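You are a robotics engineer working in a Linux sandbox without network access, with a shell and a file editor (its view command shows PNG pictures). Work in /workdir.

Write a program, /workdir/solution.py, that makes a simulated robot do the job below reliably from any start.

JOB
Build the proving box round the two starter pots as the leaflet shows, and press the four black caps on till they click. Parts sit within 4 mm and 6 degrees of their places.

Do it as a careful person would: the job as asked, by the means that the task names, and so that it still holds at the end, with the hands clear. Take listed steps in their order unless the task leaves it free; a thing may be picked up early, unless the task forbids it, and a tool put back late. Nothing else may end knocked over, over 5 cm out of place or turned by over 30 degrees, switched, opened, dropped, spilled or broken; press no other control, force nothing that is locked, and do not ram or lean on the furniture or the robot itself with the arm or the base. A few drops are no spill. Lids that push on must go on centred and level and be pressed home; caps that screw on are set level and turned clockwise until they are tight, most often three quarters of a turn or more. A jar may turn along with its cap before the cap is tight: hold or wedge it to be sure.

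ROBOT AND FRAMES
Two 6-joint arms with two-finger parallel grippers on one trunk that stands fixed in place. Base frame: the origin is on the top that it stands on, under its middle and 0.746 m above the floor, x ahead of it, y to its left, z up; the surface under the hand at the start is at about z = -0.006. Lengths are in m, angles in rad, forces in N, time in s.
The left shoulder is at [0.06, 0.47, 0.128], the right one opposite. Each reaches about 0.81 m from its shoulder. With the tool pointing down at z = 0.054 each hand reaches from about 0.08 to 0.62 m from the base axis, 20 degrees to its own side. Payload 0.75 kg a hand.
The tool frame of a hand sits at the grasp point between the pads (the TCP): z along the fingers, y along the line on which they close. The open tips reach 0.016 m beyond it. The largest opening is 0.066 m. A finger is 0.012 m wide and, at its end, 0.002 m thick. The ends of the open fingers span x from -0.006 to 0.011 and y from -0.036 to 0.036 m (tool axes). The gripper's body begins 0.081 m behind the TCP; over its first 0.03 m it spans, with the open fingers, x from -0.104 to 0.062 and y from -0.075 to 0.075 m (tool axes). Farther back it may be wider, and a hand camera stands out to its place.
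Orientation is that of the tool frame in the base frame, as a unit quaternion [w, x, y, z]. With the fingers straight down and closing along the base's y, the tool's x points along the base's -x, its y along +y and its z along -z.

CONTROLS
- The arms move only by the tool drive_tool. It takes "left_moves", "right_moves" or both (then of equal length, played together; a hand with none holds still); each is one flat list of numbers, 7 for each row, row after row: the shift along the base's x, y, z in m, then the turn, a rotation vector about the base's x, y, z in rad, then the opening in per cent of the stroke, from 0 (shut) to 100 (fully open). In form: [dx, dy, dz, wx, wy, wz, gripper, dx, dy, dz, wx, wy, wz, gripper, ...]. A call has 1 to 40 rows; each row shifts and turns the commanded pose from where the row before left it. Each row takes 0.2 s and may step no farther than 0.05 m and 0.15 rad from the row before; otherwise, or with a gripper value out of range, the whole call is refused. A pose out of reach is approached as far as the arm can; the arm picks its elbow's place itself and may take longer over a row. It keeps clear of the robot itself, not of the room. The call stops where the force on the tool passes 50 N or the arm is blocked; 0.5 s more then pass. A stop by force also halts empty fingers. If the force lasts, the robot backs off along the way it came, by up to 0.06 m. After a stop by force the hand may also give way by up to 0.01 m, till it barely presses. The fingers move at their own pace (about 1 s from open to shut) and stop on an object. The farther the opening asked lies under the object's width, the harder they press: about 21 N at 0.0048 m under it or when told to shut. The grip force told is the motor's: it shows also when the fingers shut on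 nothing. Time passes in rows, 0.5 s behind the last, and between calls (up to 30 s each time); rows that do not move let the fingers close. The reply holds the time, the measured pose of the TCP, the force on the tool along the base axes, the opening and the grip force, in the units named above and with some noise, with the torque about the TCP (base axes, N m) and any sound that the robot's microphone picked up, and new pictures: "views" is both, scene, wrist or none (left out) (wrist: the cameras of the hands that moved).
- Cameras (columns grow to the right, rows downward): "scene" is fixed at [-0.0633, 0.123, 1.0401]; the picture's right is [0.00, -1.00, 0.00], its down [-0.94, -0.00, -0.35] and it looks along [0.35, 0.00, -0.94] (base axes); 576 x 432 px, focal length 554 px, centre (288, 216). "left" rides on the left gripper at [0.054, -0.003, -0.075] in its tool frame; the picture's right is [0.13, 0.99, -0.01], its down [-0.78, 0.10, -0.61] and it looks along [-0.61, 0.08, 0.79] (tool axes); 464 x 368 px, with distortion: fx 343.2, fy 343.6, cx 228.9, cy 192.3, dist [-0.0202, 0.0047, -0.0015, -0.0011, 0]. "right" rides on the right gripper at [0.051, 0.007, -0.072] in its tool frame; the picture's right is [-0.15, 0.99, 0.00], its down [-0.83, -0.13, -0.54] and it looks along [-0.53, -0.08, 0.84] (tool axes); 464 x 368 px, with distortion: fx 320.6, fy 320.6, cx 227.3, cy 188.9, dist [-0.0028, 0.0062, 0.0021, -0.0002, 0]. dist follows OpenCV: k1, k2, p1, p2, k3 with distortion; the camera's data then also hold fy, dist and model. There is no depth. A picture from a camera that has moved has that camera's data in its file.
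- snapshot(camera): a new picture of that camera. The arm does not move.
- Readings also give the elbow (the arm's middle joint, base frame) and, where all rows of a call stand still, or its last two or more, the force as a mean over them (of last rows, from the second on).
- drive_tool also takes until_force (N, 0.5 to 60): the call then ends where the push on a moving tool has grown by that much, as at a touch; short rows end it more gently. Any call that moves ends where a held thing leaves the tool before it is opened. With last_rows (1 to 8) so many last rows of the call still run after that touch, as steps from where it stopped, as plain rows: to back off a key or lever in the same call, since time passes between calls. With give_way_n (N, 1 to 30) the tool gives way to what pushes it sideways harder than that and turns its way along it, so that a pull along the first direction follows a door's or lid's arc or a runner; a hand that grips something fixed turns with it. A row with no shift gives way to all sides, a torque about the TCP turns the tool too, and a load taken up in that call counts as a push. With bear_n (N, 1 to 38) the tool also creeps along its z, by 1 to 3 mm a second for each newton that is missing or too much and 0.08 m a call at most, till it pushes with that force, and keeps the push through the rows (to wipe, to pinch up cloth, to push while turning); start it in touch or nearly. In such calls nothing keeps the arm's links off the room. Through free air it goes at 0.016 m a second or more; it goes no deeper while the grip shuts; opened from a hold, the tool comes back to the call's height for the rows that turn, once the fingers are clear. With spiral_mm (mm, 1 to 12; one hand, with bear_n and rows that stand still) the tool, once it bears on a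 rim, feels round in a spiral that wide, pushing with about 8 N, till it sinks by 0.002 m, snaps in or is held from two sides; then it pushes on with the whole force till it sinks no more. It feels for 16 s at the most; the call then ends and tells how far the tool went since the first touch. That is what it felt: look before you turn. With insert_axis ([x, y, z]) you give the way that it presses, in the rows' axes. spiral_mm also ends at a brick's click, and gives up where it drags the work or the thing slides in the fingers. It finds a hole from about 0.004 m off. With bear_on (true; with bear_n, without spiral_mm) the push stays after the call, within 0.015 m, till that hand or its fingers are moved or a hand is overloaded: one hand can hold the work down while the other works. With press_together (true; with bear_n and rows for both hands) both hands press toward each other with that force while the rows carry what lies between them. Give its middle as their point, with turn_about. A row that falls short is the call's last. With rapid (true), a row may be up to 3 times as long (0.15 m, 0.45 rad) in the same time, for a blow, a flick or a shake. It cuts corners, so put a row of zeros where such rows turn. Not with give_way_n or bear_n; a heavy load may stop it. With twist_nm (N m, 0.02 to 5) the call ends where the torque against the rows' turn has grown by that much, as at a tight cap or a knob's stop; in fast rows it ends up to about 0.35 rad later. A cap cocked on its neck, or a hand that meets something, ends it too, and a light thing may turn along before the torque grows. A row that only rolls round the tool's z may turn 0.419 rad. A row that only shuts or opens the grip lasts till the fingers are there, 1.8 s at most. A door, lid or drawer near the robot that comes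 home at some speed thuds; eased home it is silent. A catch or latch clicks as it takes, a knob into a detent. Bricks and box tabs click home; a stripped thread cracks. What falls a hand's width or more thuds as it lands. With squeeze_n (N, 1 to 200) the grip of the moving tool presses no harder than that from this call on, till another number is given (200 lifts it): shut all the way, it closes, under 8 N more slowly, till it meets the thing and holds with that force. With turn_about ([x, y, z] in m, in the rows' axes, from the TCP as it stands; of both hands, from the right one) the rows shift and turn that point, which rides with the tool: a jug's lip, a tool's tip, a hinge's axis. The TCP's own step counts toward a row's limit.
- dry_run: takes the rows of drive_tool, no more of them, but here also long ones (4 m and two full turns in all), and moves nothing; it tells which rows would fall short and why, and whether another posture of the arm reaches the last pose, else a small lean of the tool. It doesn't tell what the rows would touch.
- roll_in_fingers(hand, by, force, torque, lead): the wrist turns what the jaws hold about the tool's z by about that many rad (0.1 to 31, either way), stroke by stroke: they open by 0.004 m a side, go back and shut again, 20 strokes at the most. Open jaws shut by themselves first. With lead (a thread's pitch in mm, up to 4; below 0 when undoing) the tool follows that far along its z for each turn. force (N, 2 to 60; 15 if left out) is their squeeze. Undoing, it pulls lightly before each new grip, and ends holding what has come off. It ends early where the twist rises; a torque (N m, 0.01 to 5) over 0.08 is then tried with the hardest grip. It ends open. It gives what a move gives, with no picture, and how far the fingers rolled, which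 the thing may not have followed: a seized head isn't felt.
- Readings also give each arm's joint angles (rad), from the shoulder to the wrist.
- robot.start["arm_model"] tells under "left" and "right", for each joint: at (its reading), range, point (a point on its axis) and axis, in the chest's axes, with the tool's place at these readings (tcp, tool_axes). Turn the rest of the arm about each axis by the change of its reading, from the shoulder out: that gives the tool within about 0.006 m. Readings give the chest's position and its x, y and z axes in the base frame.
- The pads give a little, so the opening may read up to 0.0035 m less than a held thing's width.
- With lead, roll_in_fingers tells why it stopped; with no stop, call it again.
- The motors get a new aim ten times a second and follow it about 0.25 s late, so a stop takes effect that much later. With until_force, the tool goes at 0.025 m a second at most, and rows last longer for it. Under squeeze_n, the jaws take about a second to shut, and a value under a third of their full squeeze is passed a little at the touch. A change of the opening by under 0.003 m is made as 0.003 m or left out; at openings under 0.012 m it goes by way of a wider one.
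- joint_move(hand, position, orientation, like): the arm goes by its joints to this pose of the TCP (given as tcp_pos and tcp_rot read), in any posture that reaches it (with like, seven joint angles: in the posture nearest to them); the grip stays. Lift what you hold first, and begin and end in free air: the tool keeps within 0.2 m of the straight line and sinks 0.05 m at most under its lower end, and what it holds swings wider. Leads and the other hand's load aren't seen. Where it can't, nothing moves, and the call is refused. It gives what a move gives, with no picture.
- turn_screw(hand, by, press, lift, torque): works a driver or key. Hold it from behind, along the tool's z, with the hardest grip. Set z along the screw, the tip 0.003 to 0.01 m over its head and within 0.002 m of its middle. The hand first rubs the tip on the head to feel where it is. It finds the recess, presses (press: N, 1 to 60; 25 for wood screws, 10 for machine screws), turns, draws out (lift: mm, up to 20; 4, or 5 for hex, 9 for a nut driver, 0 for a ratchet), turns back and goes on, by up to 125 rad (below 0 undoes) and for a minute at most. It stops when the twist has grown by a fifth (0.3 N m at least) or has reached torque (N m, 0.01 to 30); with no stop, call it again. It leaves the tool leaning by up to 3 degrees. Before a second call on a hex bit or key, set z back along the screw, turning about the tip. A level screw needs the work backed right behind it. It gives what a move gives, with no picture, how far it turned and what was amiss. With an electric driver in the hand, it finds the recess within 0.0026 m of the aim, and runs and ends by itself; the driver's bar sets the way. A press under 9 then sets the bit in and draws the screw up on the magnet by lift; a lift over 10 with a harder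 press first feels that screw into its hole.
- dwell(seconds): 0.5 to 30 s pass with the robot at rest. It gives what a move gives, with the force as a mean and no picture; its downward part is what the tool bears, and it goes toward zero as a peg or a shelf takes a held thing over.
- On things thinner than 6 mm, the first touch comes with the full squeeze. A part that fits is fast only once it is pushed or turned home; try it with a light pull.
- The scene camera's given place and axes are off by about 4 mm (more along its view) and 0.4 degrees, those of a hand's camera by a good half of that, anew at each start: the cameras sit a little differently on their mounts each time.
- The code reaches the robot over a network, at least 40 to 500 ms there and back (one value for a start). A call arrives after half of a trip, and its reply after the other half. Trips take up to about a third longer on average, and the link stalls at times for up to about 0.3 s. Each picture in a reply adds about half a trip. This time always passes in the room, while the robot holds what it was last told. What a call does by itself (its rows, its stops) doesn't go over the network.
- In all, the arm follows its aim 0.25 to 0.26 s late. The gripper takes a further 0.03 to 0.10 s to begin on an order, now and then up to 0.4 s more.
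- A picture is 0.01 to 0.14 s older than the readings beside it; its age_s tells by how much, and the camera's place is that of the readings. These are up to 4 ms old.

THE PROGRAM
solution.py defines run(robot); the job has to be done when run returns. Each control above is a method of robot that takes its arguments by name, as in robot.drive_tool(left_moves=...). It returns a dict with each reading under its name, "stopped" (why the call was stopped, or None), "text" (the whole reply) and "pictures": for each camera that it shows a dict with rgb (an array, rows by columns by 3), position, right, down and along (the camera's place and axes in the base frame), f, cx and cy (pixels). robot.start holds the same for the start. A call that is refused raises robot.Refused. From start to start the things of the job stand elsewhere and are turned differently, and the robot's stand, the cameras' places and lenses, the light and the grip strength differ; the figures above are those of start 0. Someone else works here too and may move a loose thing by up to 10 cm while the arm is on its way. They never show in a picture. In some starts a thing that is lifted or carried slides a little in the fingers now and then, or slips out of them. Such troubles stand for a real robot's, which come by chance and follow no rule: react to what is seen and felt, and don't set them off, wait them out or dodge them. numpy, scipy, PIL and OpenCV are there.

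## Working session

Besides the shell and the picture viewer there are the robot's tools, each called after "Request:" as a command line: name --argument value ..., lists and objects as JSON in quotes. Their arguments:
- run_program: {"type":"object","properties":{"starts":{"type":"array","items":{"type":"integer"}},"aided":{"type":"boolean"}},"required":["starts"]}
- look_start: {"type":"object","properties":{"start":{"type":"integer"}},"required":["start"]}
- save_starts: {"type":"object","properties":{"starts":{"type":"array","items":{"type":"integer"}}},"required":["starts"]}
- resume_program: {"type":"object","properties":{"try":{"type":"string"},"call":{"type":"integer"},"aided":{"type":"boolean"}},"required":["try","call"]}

Start 0 reads:
time: 0.0
left_tcp_pos: [0.3021, 0.1843, 0.2636]
left_tcp_rot: [-0.008, 0.003, 1.0, 0.009]
left_ft_force: [-0.9, 1.1, 0.1]
left_torque: [-0.01, -0.03, -0.03]
left_finger_gap: 0.0659
left_grasp_force: 0.1
left_joint angles: [0.867, 0.075, 0.0, 1.36, 0.0, 1.731, 0.862]
left_elbow: [0.1131, 0.408, 0.4231]
right_tcp_pos: [0.3378, -0.0948, 0.2124]
right_tcp_rot: [-0.008, -0.004, 1.0, -0.01]
right_ft_force: [-0.2, 0.4, 0.6]
right_torque: [0.03, 0.0, 0.03]
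right_finger_gap: 0.0659
right_grasp_force: 0.1
right_joint angles: [0.934, 0.408, 0.0, 1.056, 0.002, 1.705, 0.923]
right_elbow: [0.1631, -0.3311, 0.3799]
chest position: [0.0, -0.0, 0.1282]
chest axes: [[1.0, -0.0003, 0.0], [0.0003, 1.0, 0.0], [0.0, 0.0, 1.0]]
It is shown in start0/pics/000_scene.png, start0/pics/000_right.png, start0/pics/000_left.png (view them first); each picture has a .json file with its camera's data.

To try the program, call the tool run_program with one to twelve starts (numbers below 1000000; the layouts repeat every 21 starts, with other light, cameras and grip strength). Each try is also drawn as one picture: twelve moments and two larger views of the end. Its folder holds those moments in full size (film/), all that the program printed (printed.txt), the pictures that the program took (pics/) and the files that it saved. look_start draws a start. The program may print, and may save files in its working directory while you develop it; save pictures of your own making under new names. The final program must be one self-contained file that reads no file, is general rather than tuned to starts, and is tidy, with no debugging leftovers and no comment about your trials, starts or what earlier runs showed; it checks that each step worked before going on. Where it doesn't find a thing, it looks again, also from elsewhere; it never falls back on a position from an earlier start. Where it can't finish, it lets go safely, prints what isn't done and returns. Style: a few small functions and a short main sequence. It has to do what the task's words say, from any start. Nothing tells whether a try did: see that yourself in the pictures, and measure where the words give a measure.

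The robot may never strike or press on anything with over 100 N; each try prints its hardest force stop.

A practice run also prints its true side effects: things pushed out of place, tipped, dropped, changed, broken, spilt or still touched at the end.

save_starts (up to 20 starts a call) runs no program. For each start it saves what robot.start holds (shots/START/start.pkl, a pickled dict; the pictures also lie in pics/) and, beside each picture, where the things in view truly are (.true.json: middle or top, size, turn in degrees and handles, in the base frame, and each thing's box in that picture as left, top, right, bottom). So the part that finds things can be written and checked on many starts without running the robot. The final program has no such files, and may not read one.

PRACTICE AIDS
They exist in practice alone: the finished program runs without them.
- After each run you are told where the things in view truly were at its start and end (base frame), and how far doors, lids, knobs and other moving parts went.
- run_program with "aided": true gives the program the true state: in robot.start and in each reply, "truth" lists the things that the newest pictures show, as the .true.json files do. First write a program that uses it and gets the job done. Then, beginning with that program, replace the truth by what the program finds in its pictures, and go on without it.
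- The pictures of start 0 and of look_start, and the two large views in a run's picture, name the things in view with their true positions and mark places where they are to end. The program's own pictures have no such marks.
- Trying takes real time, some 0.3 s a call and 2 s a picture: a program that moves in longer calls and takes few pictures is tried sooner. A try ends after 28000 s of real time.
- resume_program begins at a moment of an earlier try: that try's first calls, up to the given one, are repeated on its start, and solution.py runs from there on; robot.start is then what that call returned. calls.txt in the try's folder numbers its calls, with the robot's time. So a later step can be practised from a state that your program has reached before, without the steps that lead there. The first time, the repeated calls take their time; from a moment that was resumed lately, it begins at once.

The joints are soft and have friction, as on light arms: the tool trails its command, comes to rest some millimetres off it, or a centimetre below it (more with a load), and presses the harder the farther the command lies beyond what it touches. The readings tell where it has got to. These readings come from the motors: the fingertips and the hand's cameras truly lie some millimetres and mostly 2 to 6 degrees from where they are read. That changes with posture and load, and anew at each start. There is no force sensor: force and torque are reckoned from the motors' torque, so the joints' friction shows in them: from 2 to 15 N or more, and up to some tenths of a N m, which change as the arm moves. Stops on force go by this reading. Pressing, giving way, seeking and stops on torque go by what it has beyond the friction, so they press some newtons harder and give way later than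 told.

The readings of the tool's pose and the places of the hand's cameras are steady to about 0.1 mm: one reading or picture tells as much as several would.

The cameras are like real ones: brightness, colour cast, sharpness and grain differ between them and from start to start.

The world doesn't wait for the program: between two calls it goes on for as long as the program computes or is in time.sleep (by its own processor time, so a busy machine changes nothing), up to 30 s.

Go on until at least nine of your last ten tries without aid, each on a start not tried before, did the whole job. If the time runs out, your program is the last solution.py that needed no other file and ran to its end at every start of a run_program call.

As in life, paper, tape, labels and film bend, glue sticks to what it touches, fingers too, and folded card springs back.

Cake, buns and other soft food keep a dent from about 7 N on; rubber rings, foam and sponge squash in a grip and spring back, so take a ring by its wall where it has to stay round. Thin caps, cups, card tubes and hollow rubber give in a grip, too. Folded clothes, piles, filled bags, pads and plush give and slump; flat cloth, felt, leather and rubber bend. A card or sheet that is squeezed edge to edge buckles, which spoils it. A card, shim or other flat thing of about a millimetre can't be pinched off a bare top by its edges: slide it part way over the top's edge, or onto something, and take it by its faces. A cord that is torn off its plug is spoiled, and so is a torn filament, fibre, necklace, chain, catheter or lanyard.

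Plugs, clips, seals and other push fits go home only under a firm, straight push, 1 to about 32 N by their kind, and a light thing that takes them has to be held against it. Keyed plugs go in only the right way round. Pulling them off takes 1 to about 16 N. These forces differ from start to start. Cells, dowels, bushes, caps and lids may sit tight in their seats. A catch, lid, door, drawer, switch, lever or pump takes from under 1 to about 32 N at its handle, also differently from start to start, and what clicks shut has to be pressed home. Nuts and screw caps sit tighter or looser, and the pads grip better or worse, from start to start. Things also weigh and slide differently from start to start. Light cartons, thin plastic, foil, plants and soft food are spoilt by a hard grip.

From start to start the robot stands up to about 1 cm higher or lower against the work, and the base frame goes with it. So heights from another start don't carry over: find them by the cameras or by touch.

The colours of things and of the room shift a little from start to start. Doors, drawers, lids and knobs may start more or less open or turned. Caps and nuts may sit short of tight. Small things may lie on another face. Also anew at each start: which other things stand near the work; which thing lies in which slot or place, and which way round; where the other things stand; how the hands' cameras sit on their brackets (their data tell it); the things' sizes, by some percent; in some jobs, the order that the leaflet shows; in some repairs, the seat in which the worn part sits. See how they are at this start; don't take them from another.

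```bash
cd /workdir; ls -laR . | head -50; for f in start0/pics/*.json; do echo $f; cat $f; echo; done; nproc; free -g; python3 -V
```

```text
.:
total 16
drwxr-xr-x  4 agent agent 4096 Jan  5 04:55 .
drwxr-xr-x 22 root  root  4096 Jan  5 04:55 ..
drwxr-xr-x  2 agent agent 4096 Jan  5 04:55 pics
drwxr-xr-x  3 agent agent 4096 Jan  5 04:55 start0

./pics:
total 8
drwxr-xr-x 2 agent agent 4096 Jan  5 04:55 .
drwxr-xr-x 4 agent agent 4096 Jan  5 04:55 ..

./start0:
total 12
drwxr-xr-x 3 agent agent 4096 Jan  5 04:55 .
drwxr-xr-x 4 agent agent 4096 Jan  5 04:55 ..
drwxr-xr-x 2 agent agent 4096 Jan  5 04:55 pics

./start0/pics:
total 924
drwxr-xr-x 2 agent agent   4096 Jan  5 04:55 .
drwxr-xr-x 3 agent agent   4096 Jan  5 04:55 ..
-rw-r--r-- 1 agent agent    277 Jan  1  1970 000_left.json
-rw-r--r-- 1 agent agent 248234 Jan  1  1970 000_left.png
-rw-r--r-- 1 agent agent    277 Jan  1  1970 000_right.json
-rw-r--r-- 1 agent agent 245433 Jan  1  1970 000_right.png
-rw-r--r-- 1 agent agent    194 Jan  1  1970 000_scene.json
-rw-r--r-- 1 agent agent 430073 Jan  1  1970 000_scene.png
start0/pics/000_left.json
{"position": [0.2497, 0.1794, 0.3378], "right": [-0.1268, 0.9916, 0.0262], "down": [0.7948, 0.0858, 0.6007], "along": [0.5934, 0.097, -0.7991], "f": 343.2, "cx": 228.9, "cy": 192.3, "fy": 343.6, "dist": [-0.0202, 0.0047, -0.0015, -0.0011, 0], "model": "radial", "age_s": 0.039}
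start0/pics/000_right.json
{"position": [0.2881, -0.0877, 0.2844], "right": [0.1461, 0.9891, -0.02], "down": [0.8414, -0.1135, 0.5283], "along": [0.5203, -0.094, -0.8488], "f": 320.6, "cx": 227.3, "cy": 188.9, "fy": 320.6, "dist": [-0.0028, 0.0062, 0.0021, -0.0002, 0], "model": "radial", "age_s": 0.025}
start0/pics/000_scene.json
{"position": [-0.0633, 0.123, 1.0401], "right": [0.0027, -1.0, 0.0], "down": [-0.9351, -0.0025, -0.3543], "along": [0.3543, 0.001, -0.9351], "f": 553.8, "cx": 288.0, "cy": 216.0, "age_s": 0.047}
2
               total        used        free      shared  buff/cache   available
Mem:               3           0           3           0           0           3
Swap:              0           0           0
Python 3.13.15
```

View /workdir/start0/pics/000_scene.png

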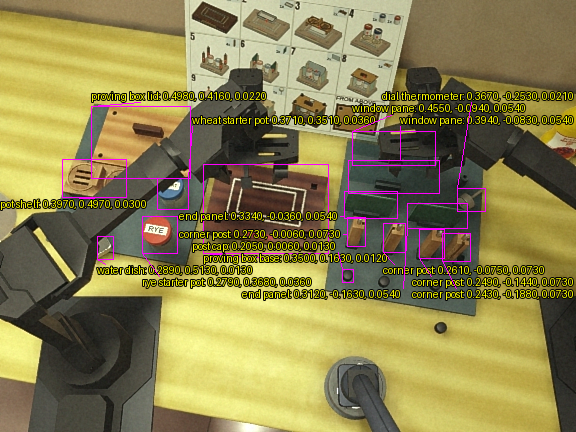

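View /workdir/start0/pics/000_right.png

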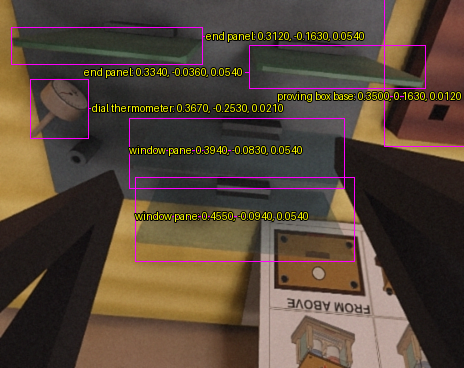

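View /workdir/start0/pics/000_left.png

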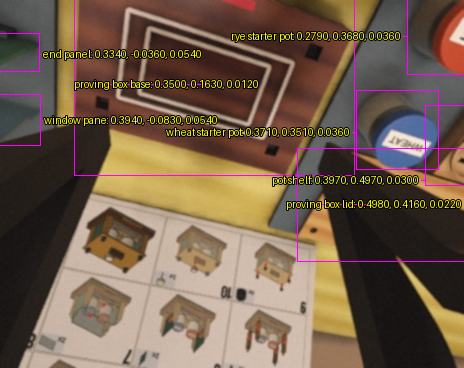

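Request:
save_starts --starts '[0,1,2,3,4,5,6,7,8,9,10,11,12,13,14,15,16,17,18,19]'

```text
shots/0: start.pkl, pics/000_scene.true.json, pics/000_right.true.json, pics/000_left.true.json
shots/1: start.pkl, pics/000_scene.true.json, pics/000_right.true.json, pics/000_left.true.json
shots/2: start.pkl, pics/000_scene.true.json, pics/000_right.true.json, pics/000_left.true.json
shots/3: start.pkl, pics/000_scene.true.json, pics/000_right.true.json, pics/000_left.true.json
shots/4: start.pkl, pics/000_scene.true.json, pics/000_right.true.json, pics/000_left.true.json
shots/5: start.pkl, pics/000_scene.true.json, pics/000_right.true.json, pics/000_left.true.json
shots/6: start.pkl, pics/000_scene.true.json, pics/000_right.true.json, pics/000_left.true.json
shots/7: start.pkl, pics/000_scene.true.json, pics/000_right.true.json, pics/000_left.true.json
shots/8: start.pkl, pics/000_scene.true.json, pics/000_right.true.json, pics/000_left.true.json
shots/9: start.pkl, pics/000_scene.true.json, pics/000_right.true.json, pics/000_left.true.json
shots/10: start.pkl, pics/000_scene.true.json, pics/000_right.true.json, pics/000_left.true.json
shots/11: start.pkl, pics/000_scene.true.json, pics/000_right.true.json, pics/000_left.true.json
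shots/12: start.pkl, pics/000_scene.true.json, pics/000_right.true.json, pics/000_left.true.json
shots/13: start.pkl, pics/000_scene.true.json, pics/000_right.true.json, pics/000_left.true.json
shots/14: start.pkl, pics/000_scene.true.json, pics/000_right.true.json, pics/000_left.true.json
shots/15: start.pkl, pics/000_scene.true.json, pics/000_right.true.json, pics/000_left.true.json
shots/16: start.pkl, pics/000_scene.true.json, pics/000_right.true.json, pics/000_left.true.json
start 17: the simulator could not run this start; take another
shots/18: start.pkl, pics/000_scene.true.json, pics/000_right.true.json, pics/000_left.true.json
shots/19: start.pkl, pics/000_scene.true.json, pics/000_right.true.json, pics/000_left.true.json
```

```bash
cd /workdir; ls -R shots/0; cat shots/0/pics/*scene*.true.json
```

```text
shots/0:
pics
start.pkl

shots/0/pics:
000_left.json
000_left.png
000_left.true.json
000_right.json
000_right.png
000_right.true.json
000_scene.json
000_scene.png
000_scene.true.json
{"time_s": 0.0, "things": [{"name": "proving box base", "centre": [0.35, 0.163, 0.012], "size": [0.227, 0.155, 0.036], "yaw": -100.0, "tilt": 0, "foot_top_z": [-0.006, 0.03], "box": [203, 164, 328, 253]}, {"name": "water dish", "centre": [0.289, 0.513, 0.013], "size": [0.103, 0.054, 0.018], "yaw": -146.0, "tilt": 0, "foot_top_z": [0.004, 0.022], "box": [97, 236, 113, 259]}, {"name": "pot shelf", "centre": [0.397, 0.497, 0.03], "size": [0.14, 0.072, 0.052], "yaw": -100.0, "tilt": 0, "foot_top_z": [0.004, 0.056], "box": [62, 159, 126, 197]}, {"name": "rye starter pot", "centre": [0.279, 0.368, 0.036], "size": [0.055, 0.055, 0.064], "yaw": -100.0, "tilt": 0, "foot_top_z": [0.004, 0.068], "box": [142, 216, 177, 253]}, {"name": "wheat starter pot", "centre": [0.371, 0.351, 0.036],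 "size": [0.055, 0.055, 0.064], "yaw": -100.0, "tilt": 0, "foot_top_z": [0.004, 0.068], "box": [157, 178, 188, 209]}, {"name": "corner post", "centre": [0.273, -0.006, 0.073], "size": [0.021, 0.021, 0.137], "yaw": -100.0, "tilt": 0, "foot_top_z": [0.004, 0.142], "box": [347, 217, 365, 246]}, {"name": "corner post", "centre": [0.261, -0.075, 0.073], "size": [0.021, 0.021, 0.137], "yaw": -10.0, "tilt": 0, "foot_top_z": [0.004, 0.142], "box": [383, 223, 405, 252]}, {"name": "corner post", "centre": [0.249, -0.144, 0.073], "size": [0.021, 0.021, 0.137], "yaw": -100.0, "tilt": 0, "foot_top_z": [0.004, 0.142], "box": [419, 229, 444, 258]}, {"name": "corner post", "centre": [0.243, -0.188, 0.073], "size": [0.021, 0.021, 0.137], "yaw": 171.0, "tilt": 0, "foot_top_z": [0.004, 0.142], "box": [442, 233, 470, 261]}, {"name": "window pane", "centre": [0.394, -0.083, 0.054], "size": [0.163, 0.004, 0.1], "yaw": -100.0, "tilt": 2, "foot_top_z": [0.004, 0.104], "box": [348, 160, 439, 193]}, {"name": "end panel", "centre": [0.334, -0.036, 0.054], "size": [0.091, 0.004, 0.1], "yaw": -100.0, "tilt": 2, "foot_top_z": [0.004, 0.104], "box": [344, 191, 397, 218]}, {"name": "window pane", "centre": [0.455, -0.094, 0.054], "size": [0.163, 0.004, 0.1], "yaw": -100.0, "tilt": 2, "foot_top_z": [0.004, 0.104], "box": [352, 131, 435, 165]}, {"name": "end panel", "centre": [0.312, -0.163, 0.054], "size": [0.091, 0.004, 0.1], "yaw": -100.0, "tilt": 2, "foot_top_z": [0.004, 0.104], "box": [407, 203, 467, 228]}, {"name": "proving box lid", "centre": [0.498, 0.416, 0.022], "size": [0.206, 0.134, 0.035], "yaw": 80.0, "tilt": 0, "foot_top_z": [0.004, 0.039], "box": [91, 106, 190, 178]}, {"name": "dial thermometer", "centre": [0.367, -0.253, 0.021], "size": [0.033, 0.033, 0.058], "yaw": -144.0, "tilt": 92, "foot_top_z":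 [0.002, 0.041], "box": [457, 188, 485, 211]}, {"name": "post cap", "centre": [0.205, 0.006, 0.013], "size": [0.021, 0.021, 0.018], "yaw": -100.0, "tilt": 0, "foot_top_z": [0.004, 0.022], "box": [342, 269, 353, 282]}]}
```

```bash
cd /workdir; cat > tools.py <<'E'
import pickle, json, numpy as np, cv2
from PIL import Image
def load(s): return pickle.load(open(f'shots/{s}/start.pkl','rb'))
def up(a,k=2): return cv2.resize(a,None,fx=k,fy=k,interpolation=cv2.INTER_CUBIC)
def save(a,n): Image.fromarray(a).save(n)
def grid(ims,c):
    h=max(i.shape[0] for i in ims); w=max(i.shape[1] for i in ims)
    r=(len(ims)+c-1)//c
    g=np.zeros((r*h,c*w,3),np.uint8)
    for k,i in enumerate(ims): g[k//c*h:k//c*h+i.shape[0],k%c*w:k%c*w+i.shape[1]]=i
    return g
E
python3 -c "
from tools import *
d=load(0)
for k,v in d.items():
    if k!='pictures': print(k,repr(v))
for c,p in d['pictures'].items(): print(c,{k:v for k,v in p.items() if k!='rgb'})
save(up(d['pictures']['scene']['rgb'],3),'pics/a.png')
save(grid([load(s)['pictures']['scene']['rgb'] for s in range(1,10)],3),'pics/b.png')
save(grid([load(s)['pictures']['scene']['rgb'] for s in [10,11,12,13,14,15,16,18,19]],3),'pics/c.png')
"
```

```text
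stopped None
text 'time: 0.0\nleft_tcp_pos: [0.3021, 0.1843, 0.2636]\nleft_tcp_rot: [-0.008, 0.003, 1.0, 0.009]\nleft_ft_force: [-0.9, 1.1, 0.1]\nleft_torque: [-0.01, -0.03, -0.03]\nleft_finger_gap: 0.0659\nleft_grasp_force: 0.1\nleft_joint angles: [0.867, 0.075, 0.0, 1.36, 0.0, 1.731, 0.862]\nleft_elbow: [0.1131, 0.408, 0.4231]\nright_tcp_pos: [0.3378, -0.0948, 0.2124]\nright_tcp_rot: [-0.008, -0.004, 1.0, -0.01]\nright_ft_force: [-0.2, 0.4, 0.6]\nright_torque: [0.03, 0.0, 0.03]\nright_finger_gap: 0.0659\nright_grasp_force: 0.1\nright_joint angles: [0.934, 0.408, 0.0, 1.056, 0.002, 1.705, 0.923]\nright_elbow: [0.1631, -0.3311, 0.3799]\nchest position: [0.0, -0.0, 0.1282]\nchest axes: [[1.0, -0.0003, 0.0], [0.0003, 1.0, 0.0], [0.0, 0.0, 1.0]]'
time 0.0
left_tcp_pos [0.3021, 0.1843, 0.2636]
left_tcp_rot [-0.008, 0.003, 1.0, 0.009]
left_ft_force [-0.9, 1.1, 0.1]
left_torque [-0.01, -0.03, -0.03]
left_finger_gap 0.0659
left_grasp_force 0.1
left_joint angles [0.867, 0.075, 0.0, 1.36, 0.0, 1.731, 0.862]
left_elbow [0.1131, 0.408, 0.4231]
right_tcp_pos [0.3378, -0.0948, 0.2124]
right_tcp_rot [-0.008, -0.004, 1.0, -0.01]
right_ft_force [-0.2, 0.4, 0.6]
right_torque [0.03, 0.0, 0.03]
right_finger_gap 0.0659
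right_grasp_force 0.1
right_joint angles [0.934, 0.408, 0.0, 1.056, 0.002, 1.705, 0.923]
right_elbow [0.1631, -0.3311, 0.3799]
chest position [0.0, -0.0, 0.1282]
chest axes [[1.0, -0.0003, 0.0], [0.0003, 1.0, 0.0], [0.0, 0.0, 1.0]]
arm_model {'left': {'at': [0.86743, 0.07487, 0.0, 1.35996, 0.00035, 1.73049, 0.86202], 'range': [[-3.05433, 3.05433], [-1.81514, 1.22173], [0.0, 0.0], [0.03491, 3.10669], [-3.05433, 3.05433], [-1.8326, 2.19911], [-3.05433, 3.05433]], 'point': [[0.06, 0.47, -0.048], [0.06, 0.47, 0.0], [0.06, 0.47, 0.0], [0.1129, 0.4076, 0.2947], [0.2411, 0.2565, 0.3218], [0.3052, 0.1809, 0.3354], [0.3035, 0.1828, 0.2307]], 'axis': [[0.0, 0.0, -1.0], [0.7627, 0.6468, 0.0], [0.0, 0.0, 0.0], [0.7627, 0.6468, 0.0], [-0.6408, 0.7556, -0.1355], [0.7627, 0.6468, -0.0004], [0.0157, -0.0179, 0.9997]], 'slides': [False, False, False, False, False, False, False], 'tcp': [0.3021, 0.1845, 0.1357], 'tool_axes': [[-0.9999, 0.0045, 0.015], [0.0048, 0.9998, 0.0178], [-0.0149, 0.0179, -0.9997]]}, 'right': {'at': [0.93288, 0.40771, 0.0, 1.05523, 0.00122, 1.70484, 0.92398], 'range': [[-3.05433, 3.05433], [-1.81514, 1.22173], [0.0, 0.0], [0.03491, 3.10669], [-3.05433, 3.05433], [-1.8326, 2.19911], [-3.05433, 3.05433]], 'point': [[0.06, -0.47, -0.048], [0.06, -0.47, 0.0], [0.06, -0.47, 0.0], [0.1634, -0.3305, 0.2518], [0.2818, -0.1708, 0.2734], [0.341, -0.0909, 0.2842], [0.3393, -0.093, 0.1795]], 'axis': [[0.0, 0.0, 1.0], [-0.8034, 0.5955, 0.0], [0.0, 0.0, 0.0], [-0.8034, 0.5955, 0.0], [0.592, 0.7987, 0.1077], [-0.8034, 0.5954, 0.0012], [-0.0165, -0.0202, -0.9997]], 'slides': [False, False, False, False, False, False, False], 'tcp': [0.3378, -0.095, 0.0845], 'tool_axes': [[-0.9998, -0.0081, 0.0159], [-0.0084, 0.9998, -0.0201], [-0.0157, -0.0202, -0.9997]]}}
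scene {'position': array([-0.0633,  0.123 ,  1.0401]), 'right': array([ 0.0027, -1.    ,  0.    ]), 'down': array([-0.9351, -0.0025, -0.3543]), 'along': array([ 0.3543,  0.001 , -0.9351]), 'f': 553.8, 'cx': 288.0, 'cy': 216.0, 'age_s': 0.047}
right {'position': array([ 0.2881, -0.0877,  0.2844]), 'right': array([ 0.1461,  0.9891, -0.02  ]), 'down': array([ 0.8414, -0.1135,  0.5283]), 'along': array([ 0.5203, -0.094 , -0.8488]), 'f': 320.6, 'cx': 227.3, 'cy': 188.9, 'fy': 320.6, 'dist': array([-0.0028,  0.0062,  0.0021, -0.0002,  0.    ]), 'model': 'radial', 'age_s': 0.025}
left {'position': array([0.2497, 0.1794, 0.3378]), 'right': array([-0.1268,  0.9916,  0.0262]), 'down': array([0.7948, 0.0858, 0.6007]), 'along': array([ 0.5934,  0.097 , -0.7991]), 'f': 343.2, 'cx': 228.9, 'cy': 192.3, 'fy': 343.6, 'dist': array([-0.0202,  0.0047, -0.0015, -0.0011,  0.    ]), 'model': 'radial', 'age_s': 0.039}
```

View /workdir/pics/a.png

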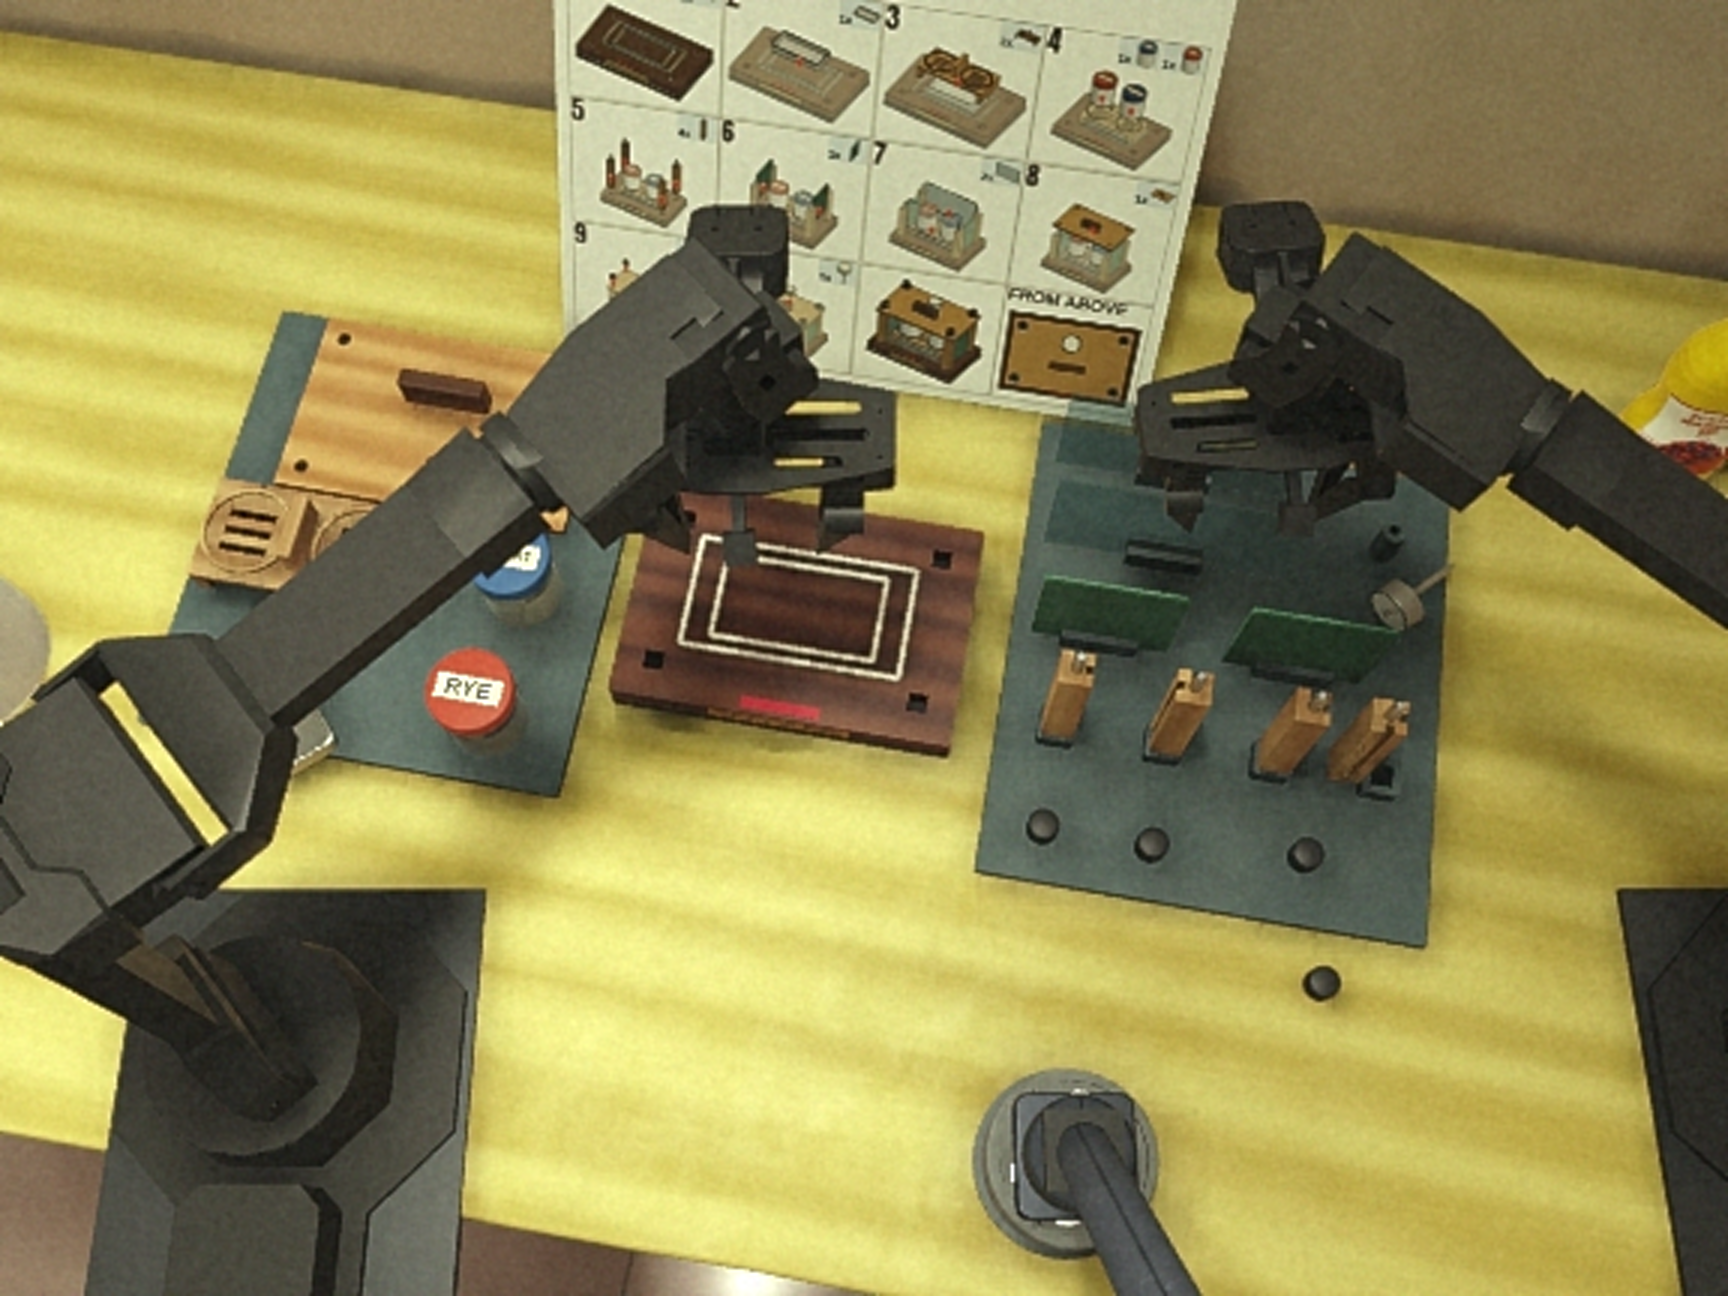

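View /workdir/pics/b.png

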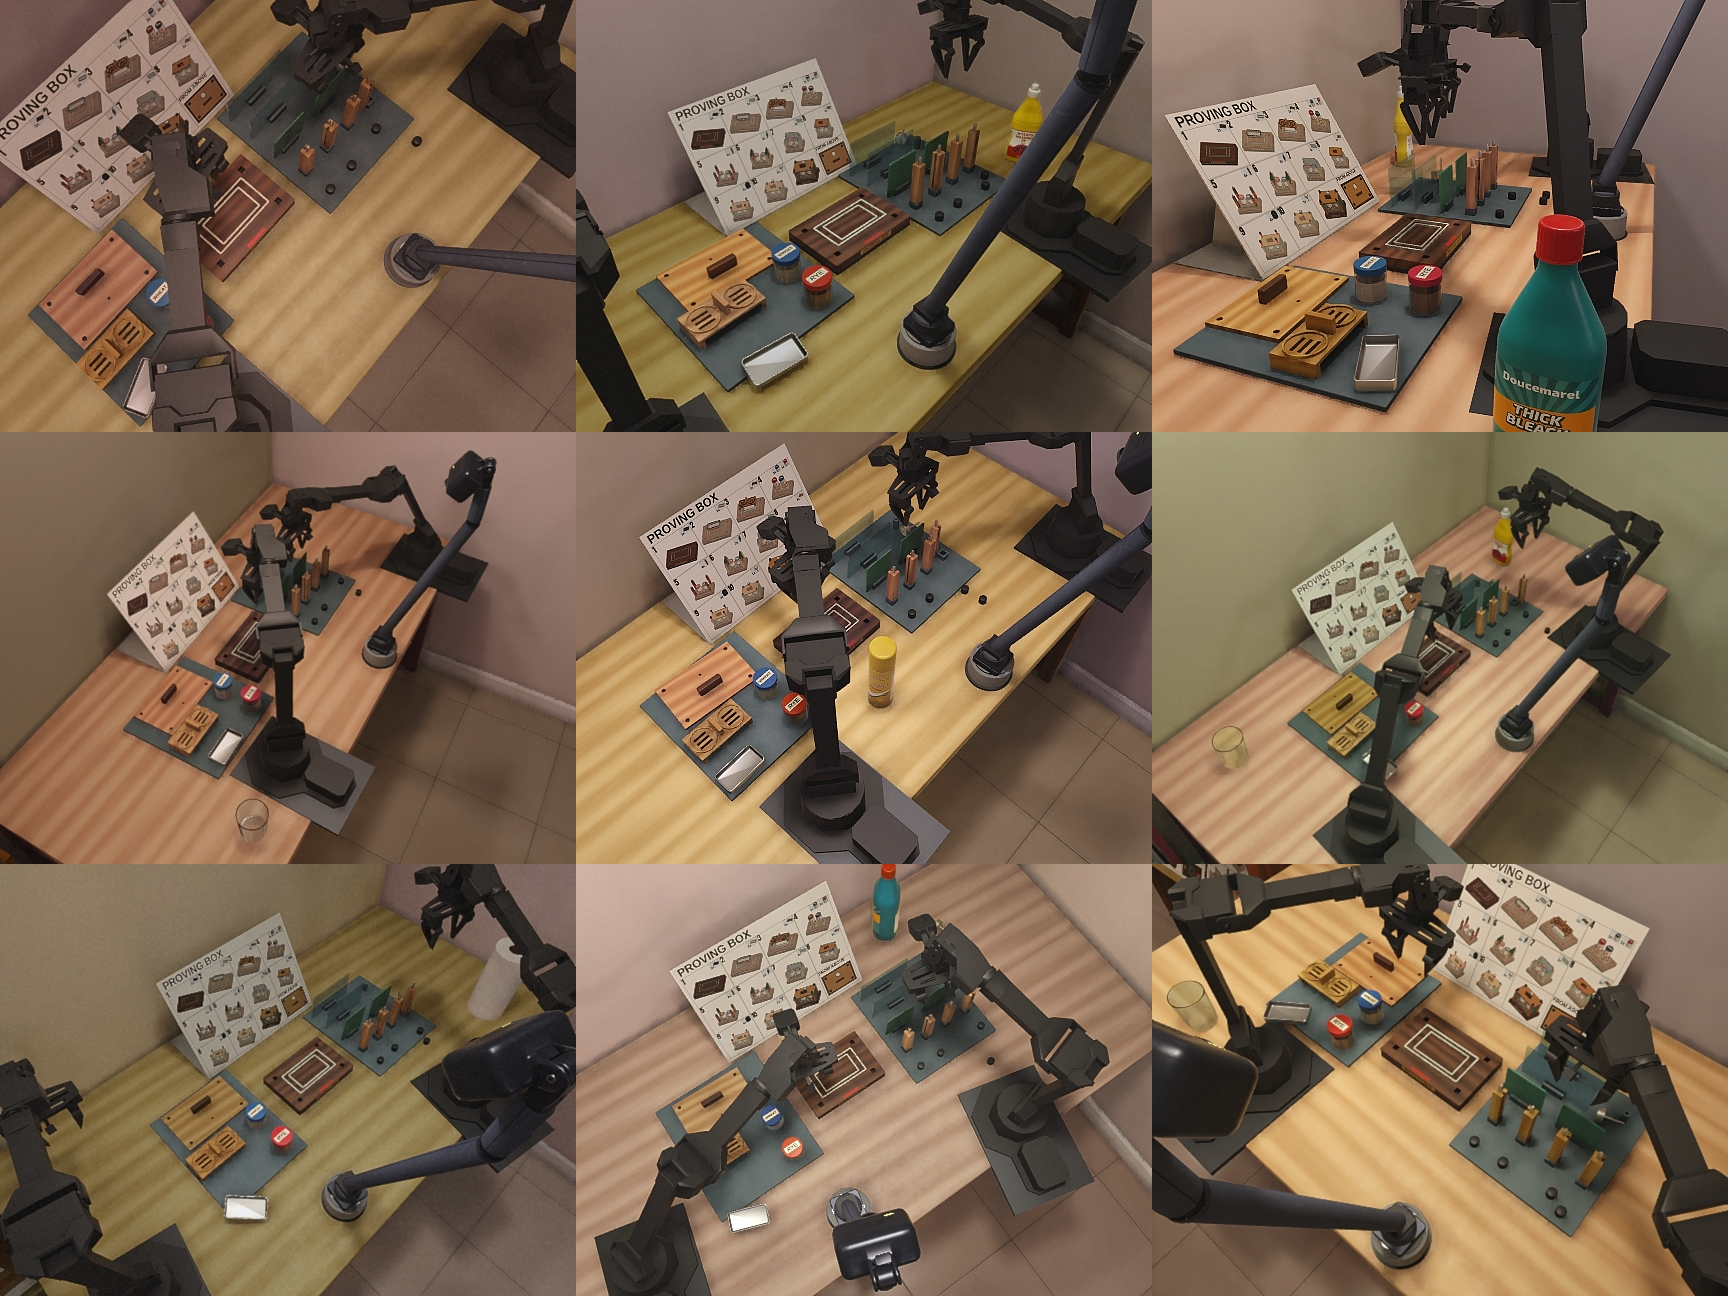

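View /workdir/pics/c.png

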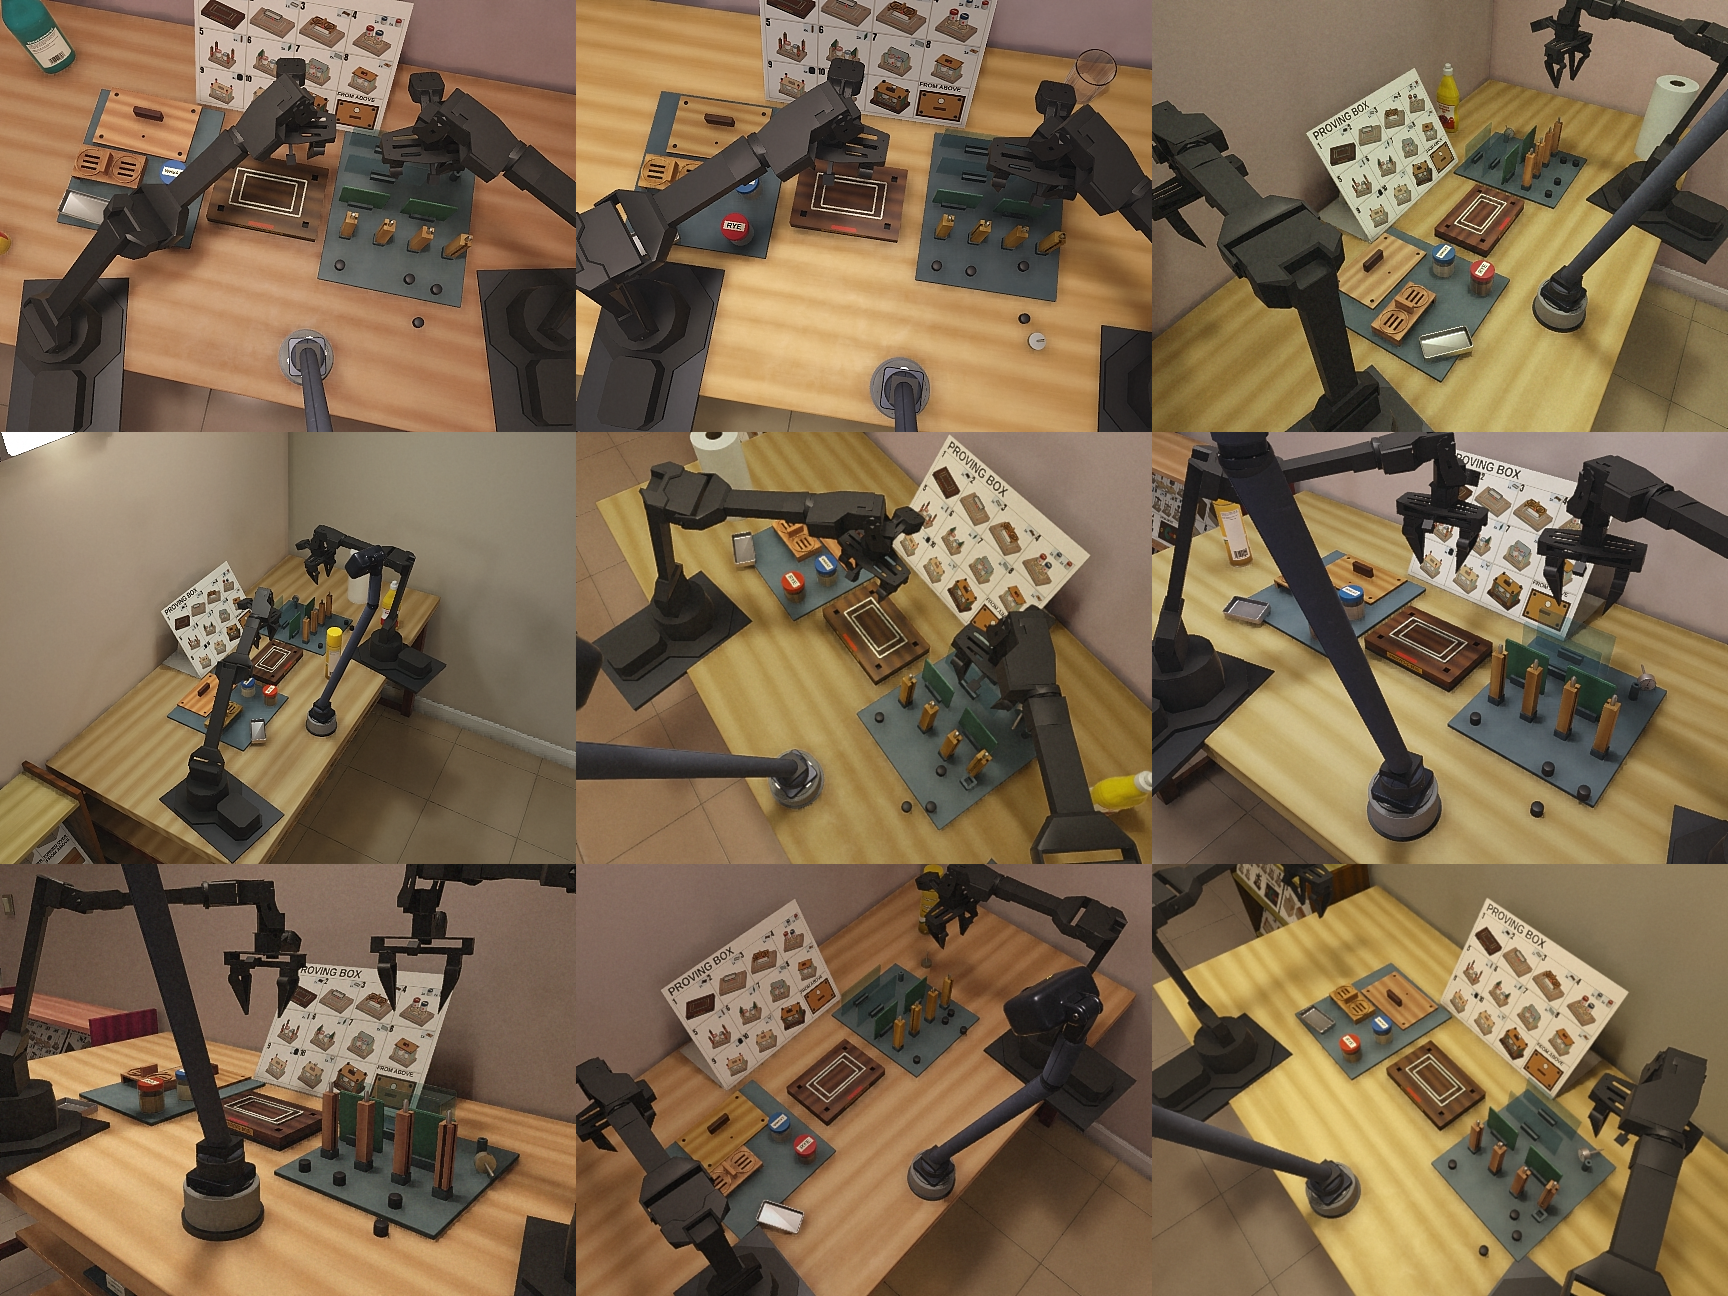

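```bash
cd /workdir; cat > t1.py <<'E'
from tools import *
S=[s for s in range(20) if s!=17]
def truth(s):
    out=[]
    for c in ['scene','left','right']:
        for t in json.load(open(f'shots/{s}/pics/000_{c}.true.json'))['things']:
            if not any(t['name']==o['name'] and t.get('centre')==o.get('centre') for o in out): out.append(t)
    return out
if __name__=='__main__':
  for s in S:
    d=load(s); T=truth(s)
    b=[t for t in T if t['name']=='proving box base'][0]
    p=d['pictures']['scene']
    print(s,'base',b['centre'],b['yaw'],b['size'],b['foot_top_z'],'sh',d['arm_model']['left']['point'][1],d['chest position'],'cam',p['position'],p['f'],'dist' in p)
E
python3 t1.py
```

```text
0 base [0.35, 0.163, 0.012] -100.0 [0.227, 0.155, 0.036] [-0.006, 0.03] sh [0.06, 0.47, 0.0] [0.0, -0.0, 0.1282] cam [-0.0633  0.123   1.0401] 553.8 False
1 base [0.341, 0.166, 0.012] -92.0 [0.225, 0.153, 0.036] [-0.006, 0.03] sh [0.06, 0.47, 0.0] [0.0, 0.0, 0.1281] cam [0.088  0.2756 1.067 ] 519.1 False
2 base [0.335, -0.087, 0.015] -84.0 [0.236, 0.161, 0.038] [-0.004, 0.034] sh [0.06, 0.47, 0.0] [0.0001, 0.0001, 0.1281] cam [-0.3784  0.4685  0.7764] 511.8 False
3 base [0.333, 0.169, 0.016] -98.0 [0.206, 0.14, 0.033] [-0.001, 0.032] sh [0.06, 0.47, 0.0] [-0.0, 0.0001, 0.1281] cam [0.0922 1.0501 0.4084] 535.2 False
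4 base [0.344, 0.176, 0.012] -88.0 [0.227, 0.155, 0.036] [-0.006, 0.03] sh [0.06, 0.47, 0.0] [0.0002, 0.0001, 0.128] cam [-0.3489  1.1463  1.4245] 593.5 False
5 base [0.349, 0.179, 0.01] -92.0 [0.219, 0.149, 0.035] [-0.007, 0.028] sh [0.06, 0.47, 0.0] [0.0001, -0.0001, 0.128] cam [-0.235   0.723   1.1851] 593.5 False
6 base [0.349, -0.02, 0.015] -85.0 [0.21, 0.143, 0.033] [-0.002, 0.032] sh [0.06, 0.47, 0.0] [0.0, 0.0, 0.1279] cam [-0.5138  0.818   1.3976] 593.5 False
7 base [0.338, -0.129, 0.013] -79.0 [0.217, 0.148, 0.034] [-0.004, 0.03] sh [0.06, 0.47, 0.0] [-0.0, -0.0, 0.128] cam [-0.202   0.2926  0.9948] 422.7 False
8 base [0.329, -0.096, 0.008] -77.0 [0.206, 0.14, 0.033] [-0.008, 0.025] sh [0.06, 0.47, 0.0] [-0.0001, -0.0001, 0.128] cam [-0.1522  0.0224  1.4382] 593.5 False
9 base [0.338, 0.2, 0.012] -89.0 [0.224, 0.153, 0.036] [-0.006, 0.03] sh [0.06, 0.47, 0.0] [-0.0001, 0.0001, 0.1279] cam [-0.1223 -0.2085  0.9096] 496.3 False
10 base [0.338, 0.07, 0.013] -103.0 [0.234, 0.16, 0.037] [-0.006, 0.031] sh [0.06, 0.47, 0.0] [-0.0, -0.0, 0.128] cam [-0.0217  0.0361  1.0825] 524.0 False
11 base [0.342, 0.145, 0.011] -91.0 [0.212, 0.145, 0.034] [-0.006, 0.028] sh [0.06, 0.47, 0.0] [-0.0002, -0.0002, 0.128] cam [0.0344 0.0724 1.0591] 552.2 False
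12 base [0.304, -0.087, 0.01] -76.0 [0.215, 0.147, 0.034] [-0.007, 0.027] sh [0.06, 0.47, 0.0] [0.0001, -0.0001, 0.1279] cam [-0.2533  0.5784  0.7593] 449.6 False
13 base [0.348, -0.126, 0.011] -78.0 [0.219, 0.149, 0.035] [-0.006, 0.029] sh [0.06, 0.47, 0.0] [-0.0001, -0.0001, 0.1281] cam [-0.8969  1.1635  1.486 ] 593.5 False
14 base [0.353, 0.132, 0.016] -100.0 [0.224, 0.153, 0.036] [-0.002, 0.034] sh [0.06, 0.47, 0.0] [0.0001, 0.0003, 0.1281] cam [-0.051  -0.2416  0.9363] 457.8 False
15 base [0.343, 0.122, 0.014] -103.0 [0.211, 0.144, 0.034] [-0.003, 0.031] sh [0.06, 0.47, 0.0] [0.0, -0.0, 0.1278] cam [-0.4088 -0.2427  0.6885] 544.6 False
16 base [0.304, 0.109, 0.007] -104.0 [0.211, 0.144, 0.034] [-0.01, 0.024] sh [0.06, 0.47, 0.0] [-0.0001, 0.0001, 0.1281] cam [-0.5262 -0.3696  0.3896] 546.6 False
18 base [0.343, -0.005, 0.008] -84.0 [0.211, 0.144, 0.034] [-0.008, 0.025] sh [0.06, 0.47, 0.0] [0.0, 0.0, 0.1279] cam [-0.3277  0.4919  1.2397] 593.5 False
19 base [0.341, 0.024, 0.013] -98.0 [0.209, 0.143, 0.033] [-0.004, 0.03] sh [0.06, 0.47, 0.0] [0.0001, -0.0, 0.1279] cam [-0.0984 -0.3828  0.9113] 438.5 False
```

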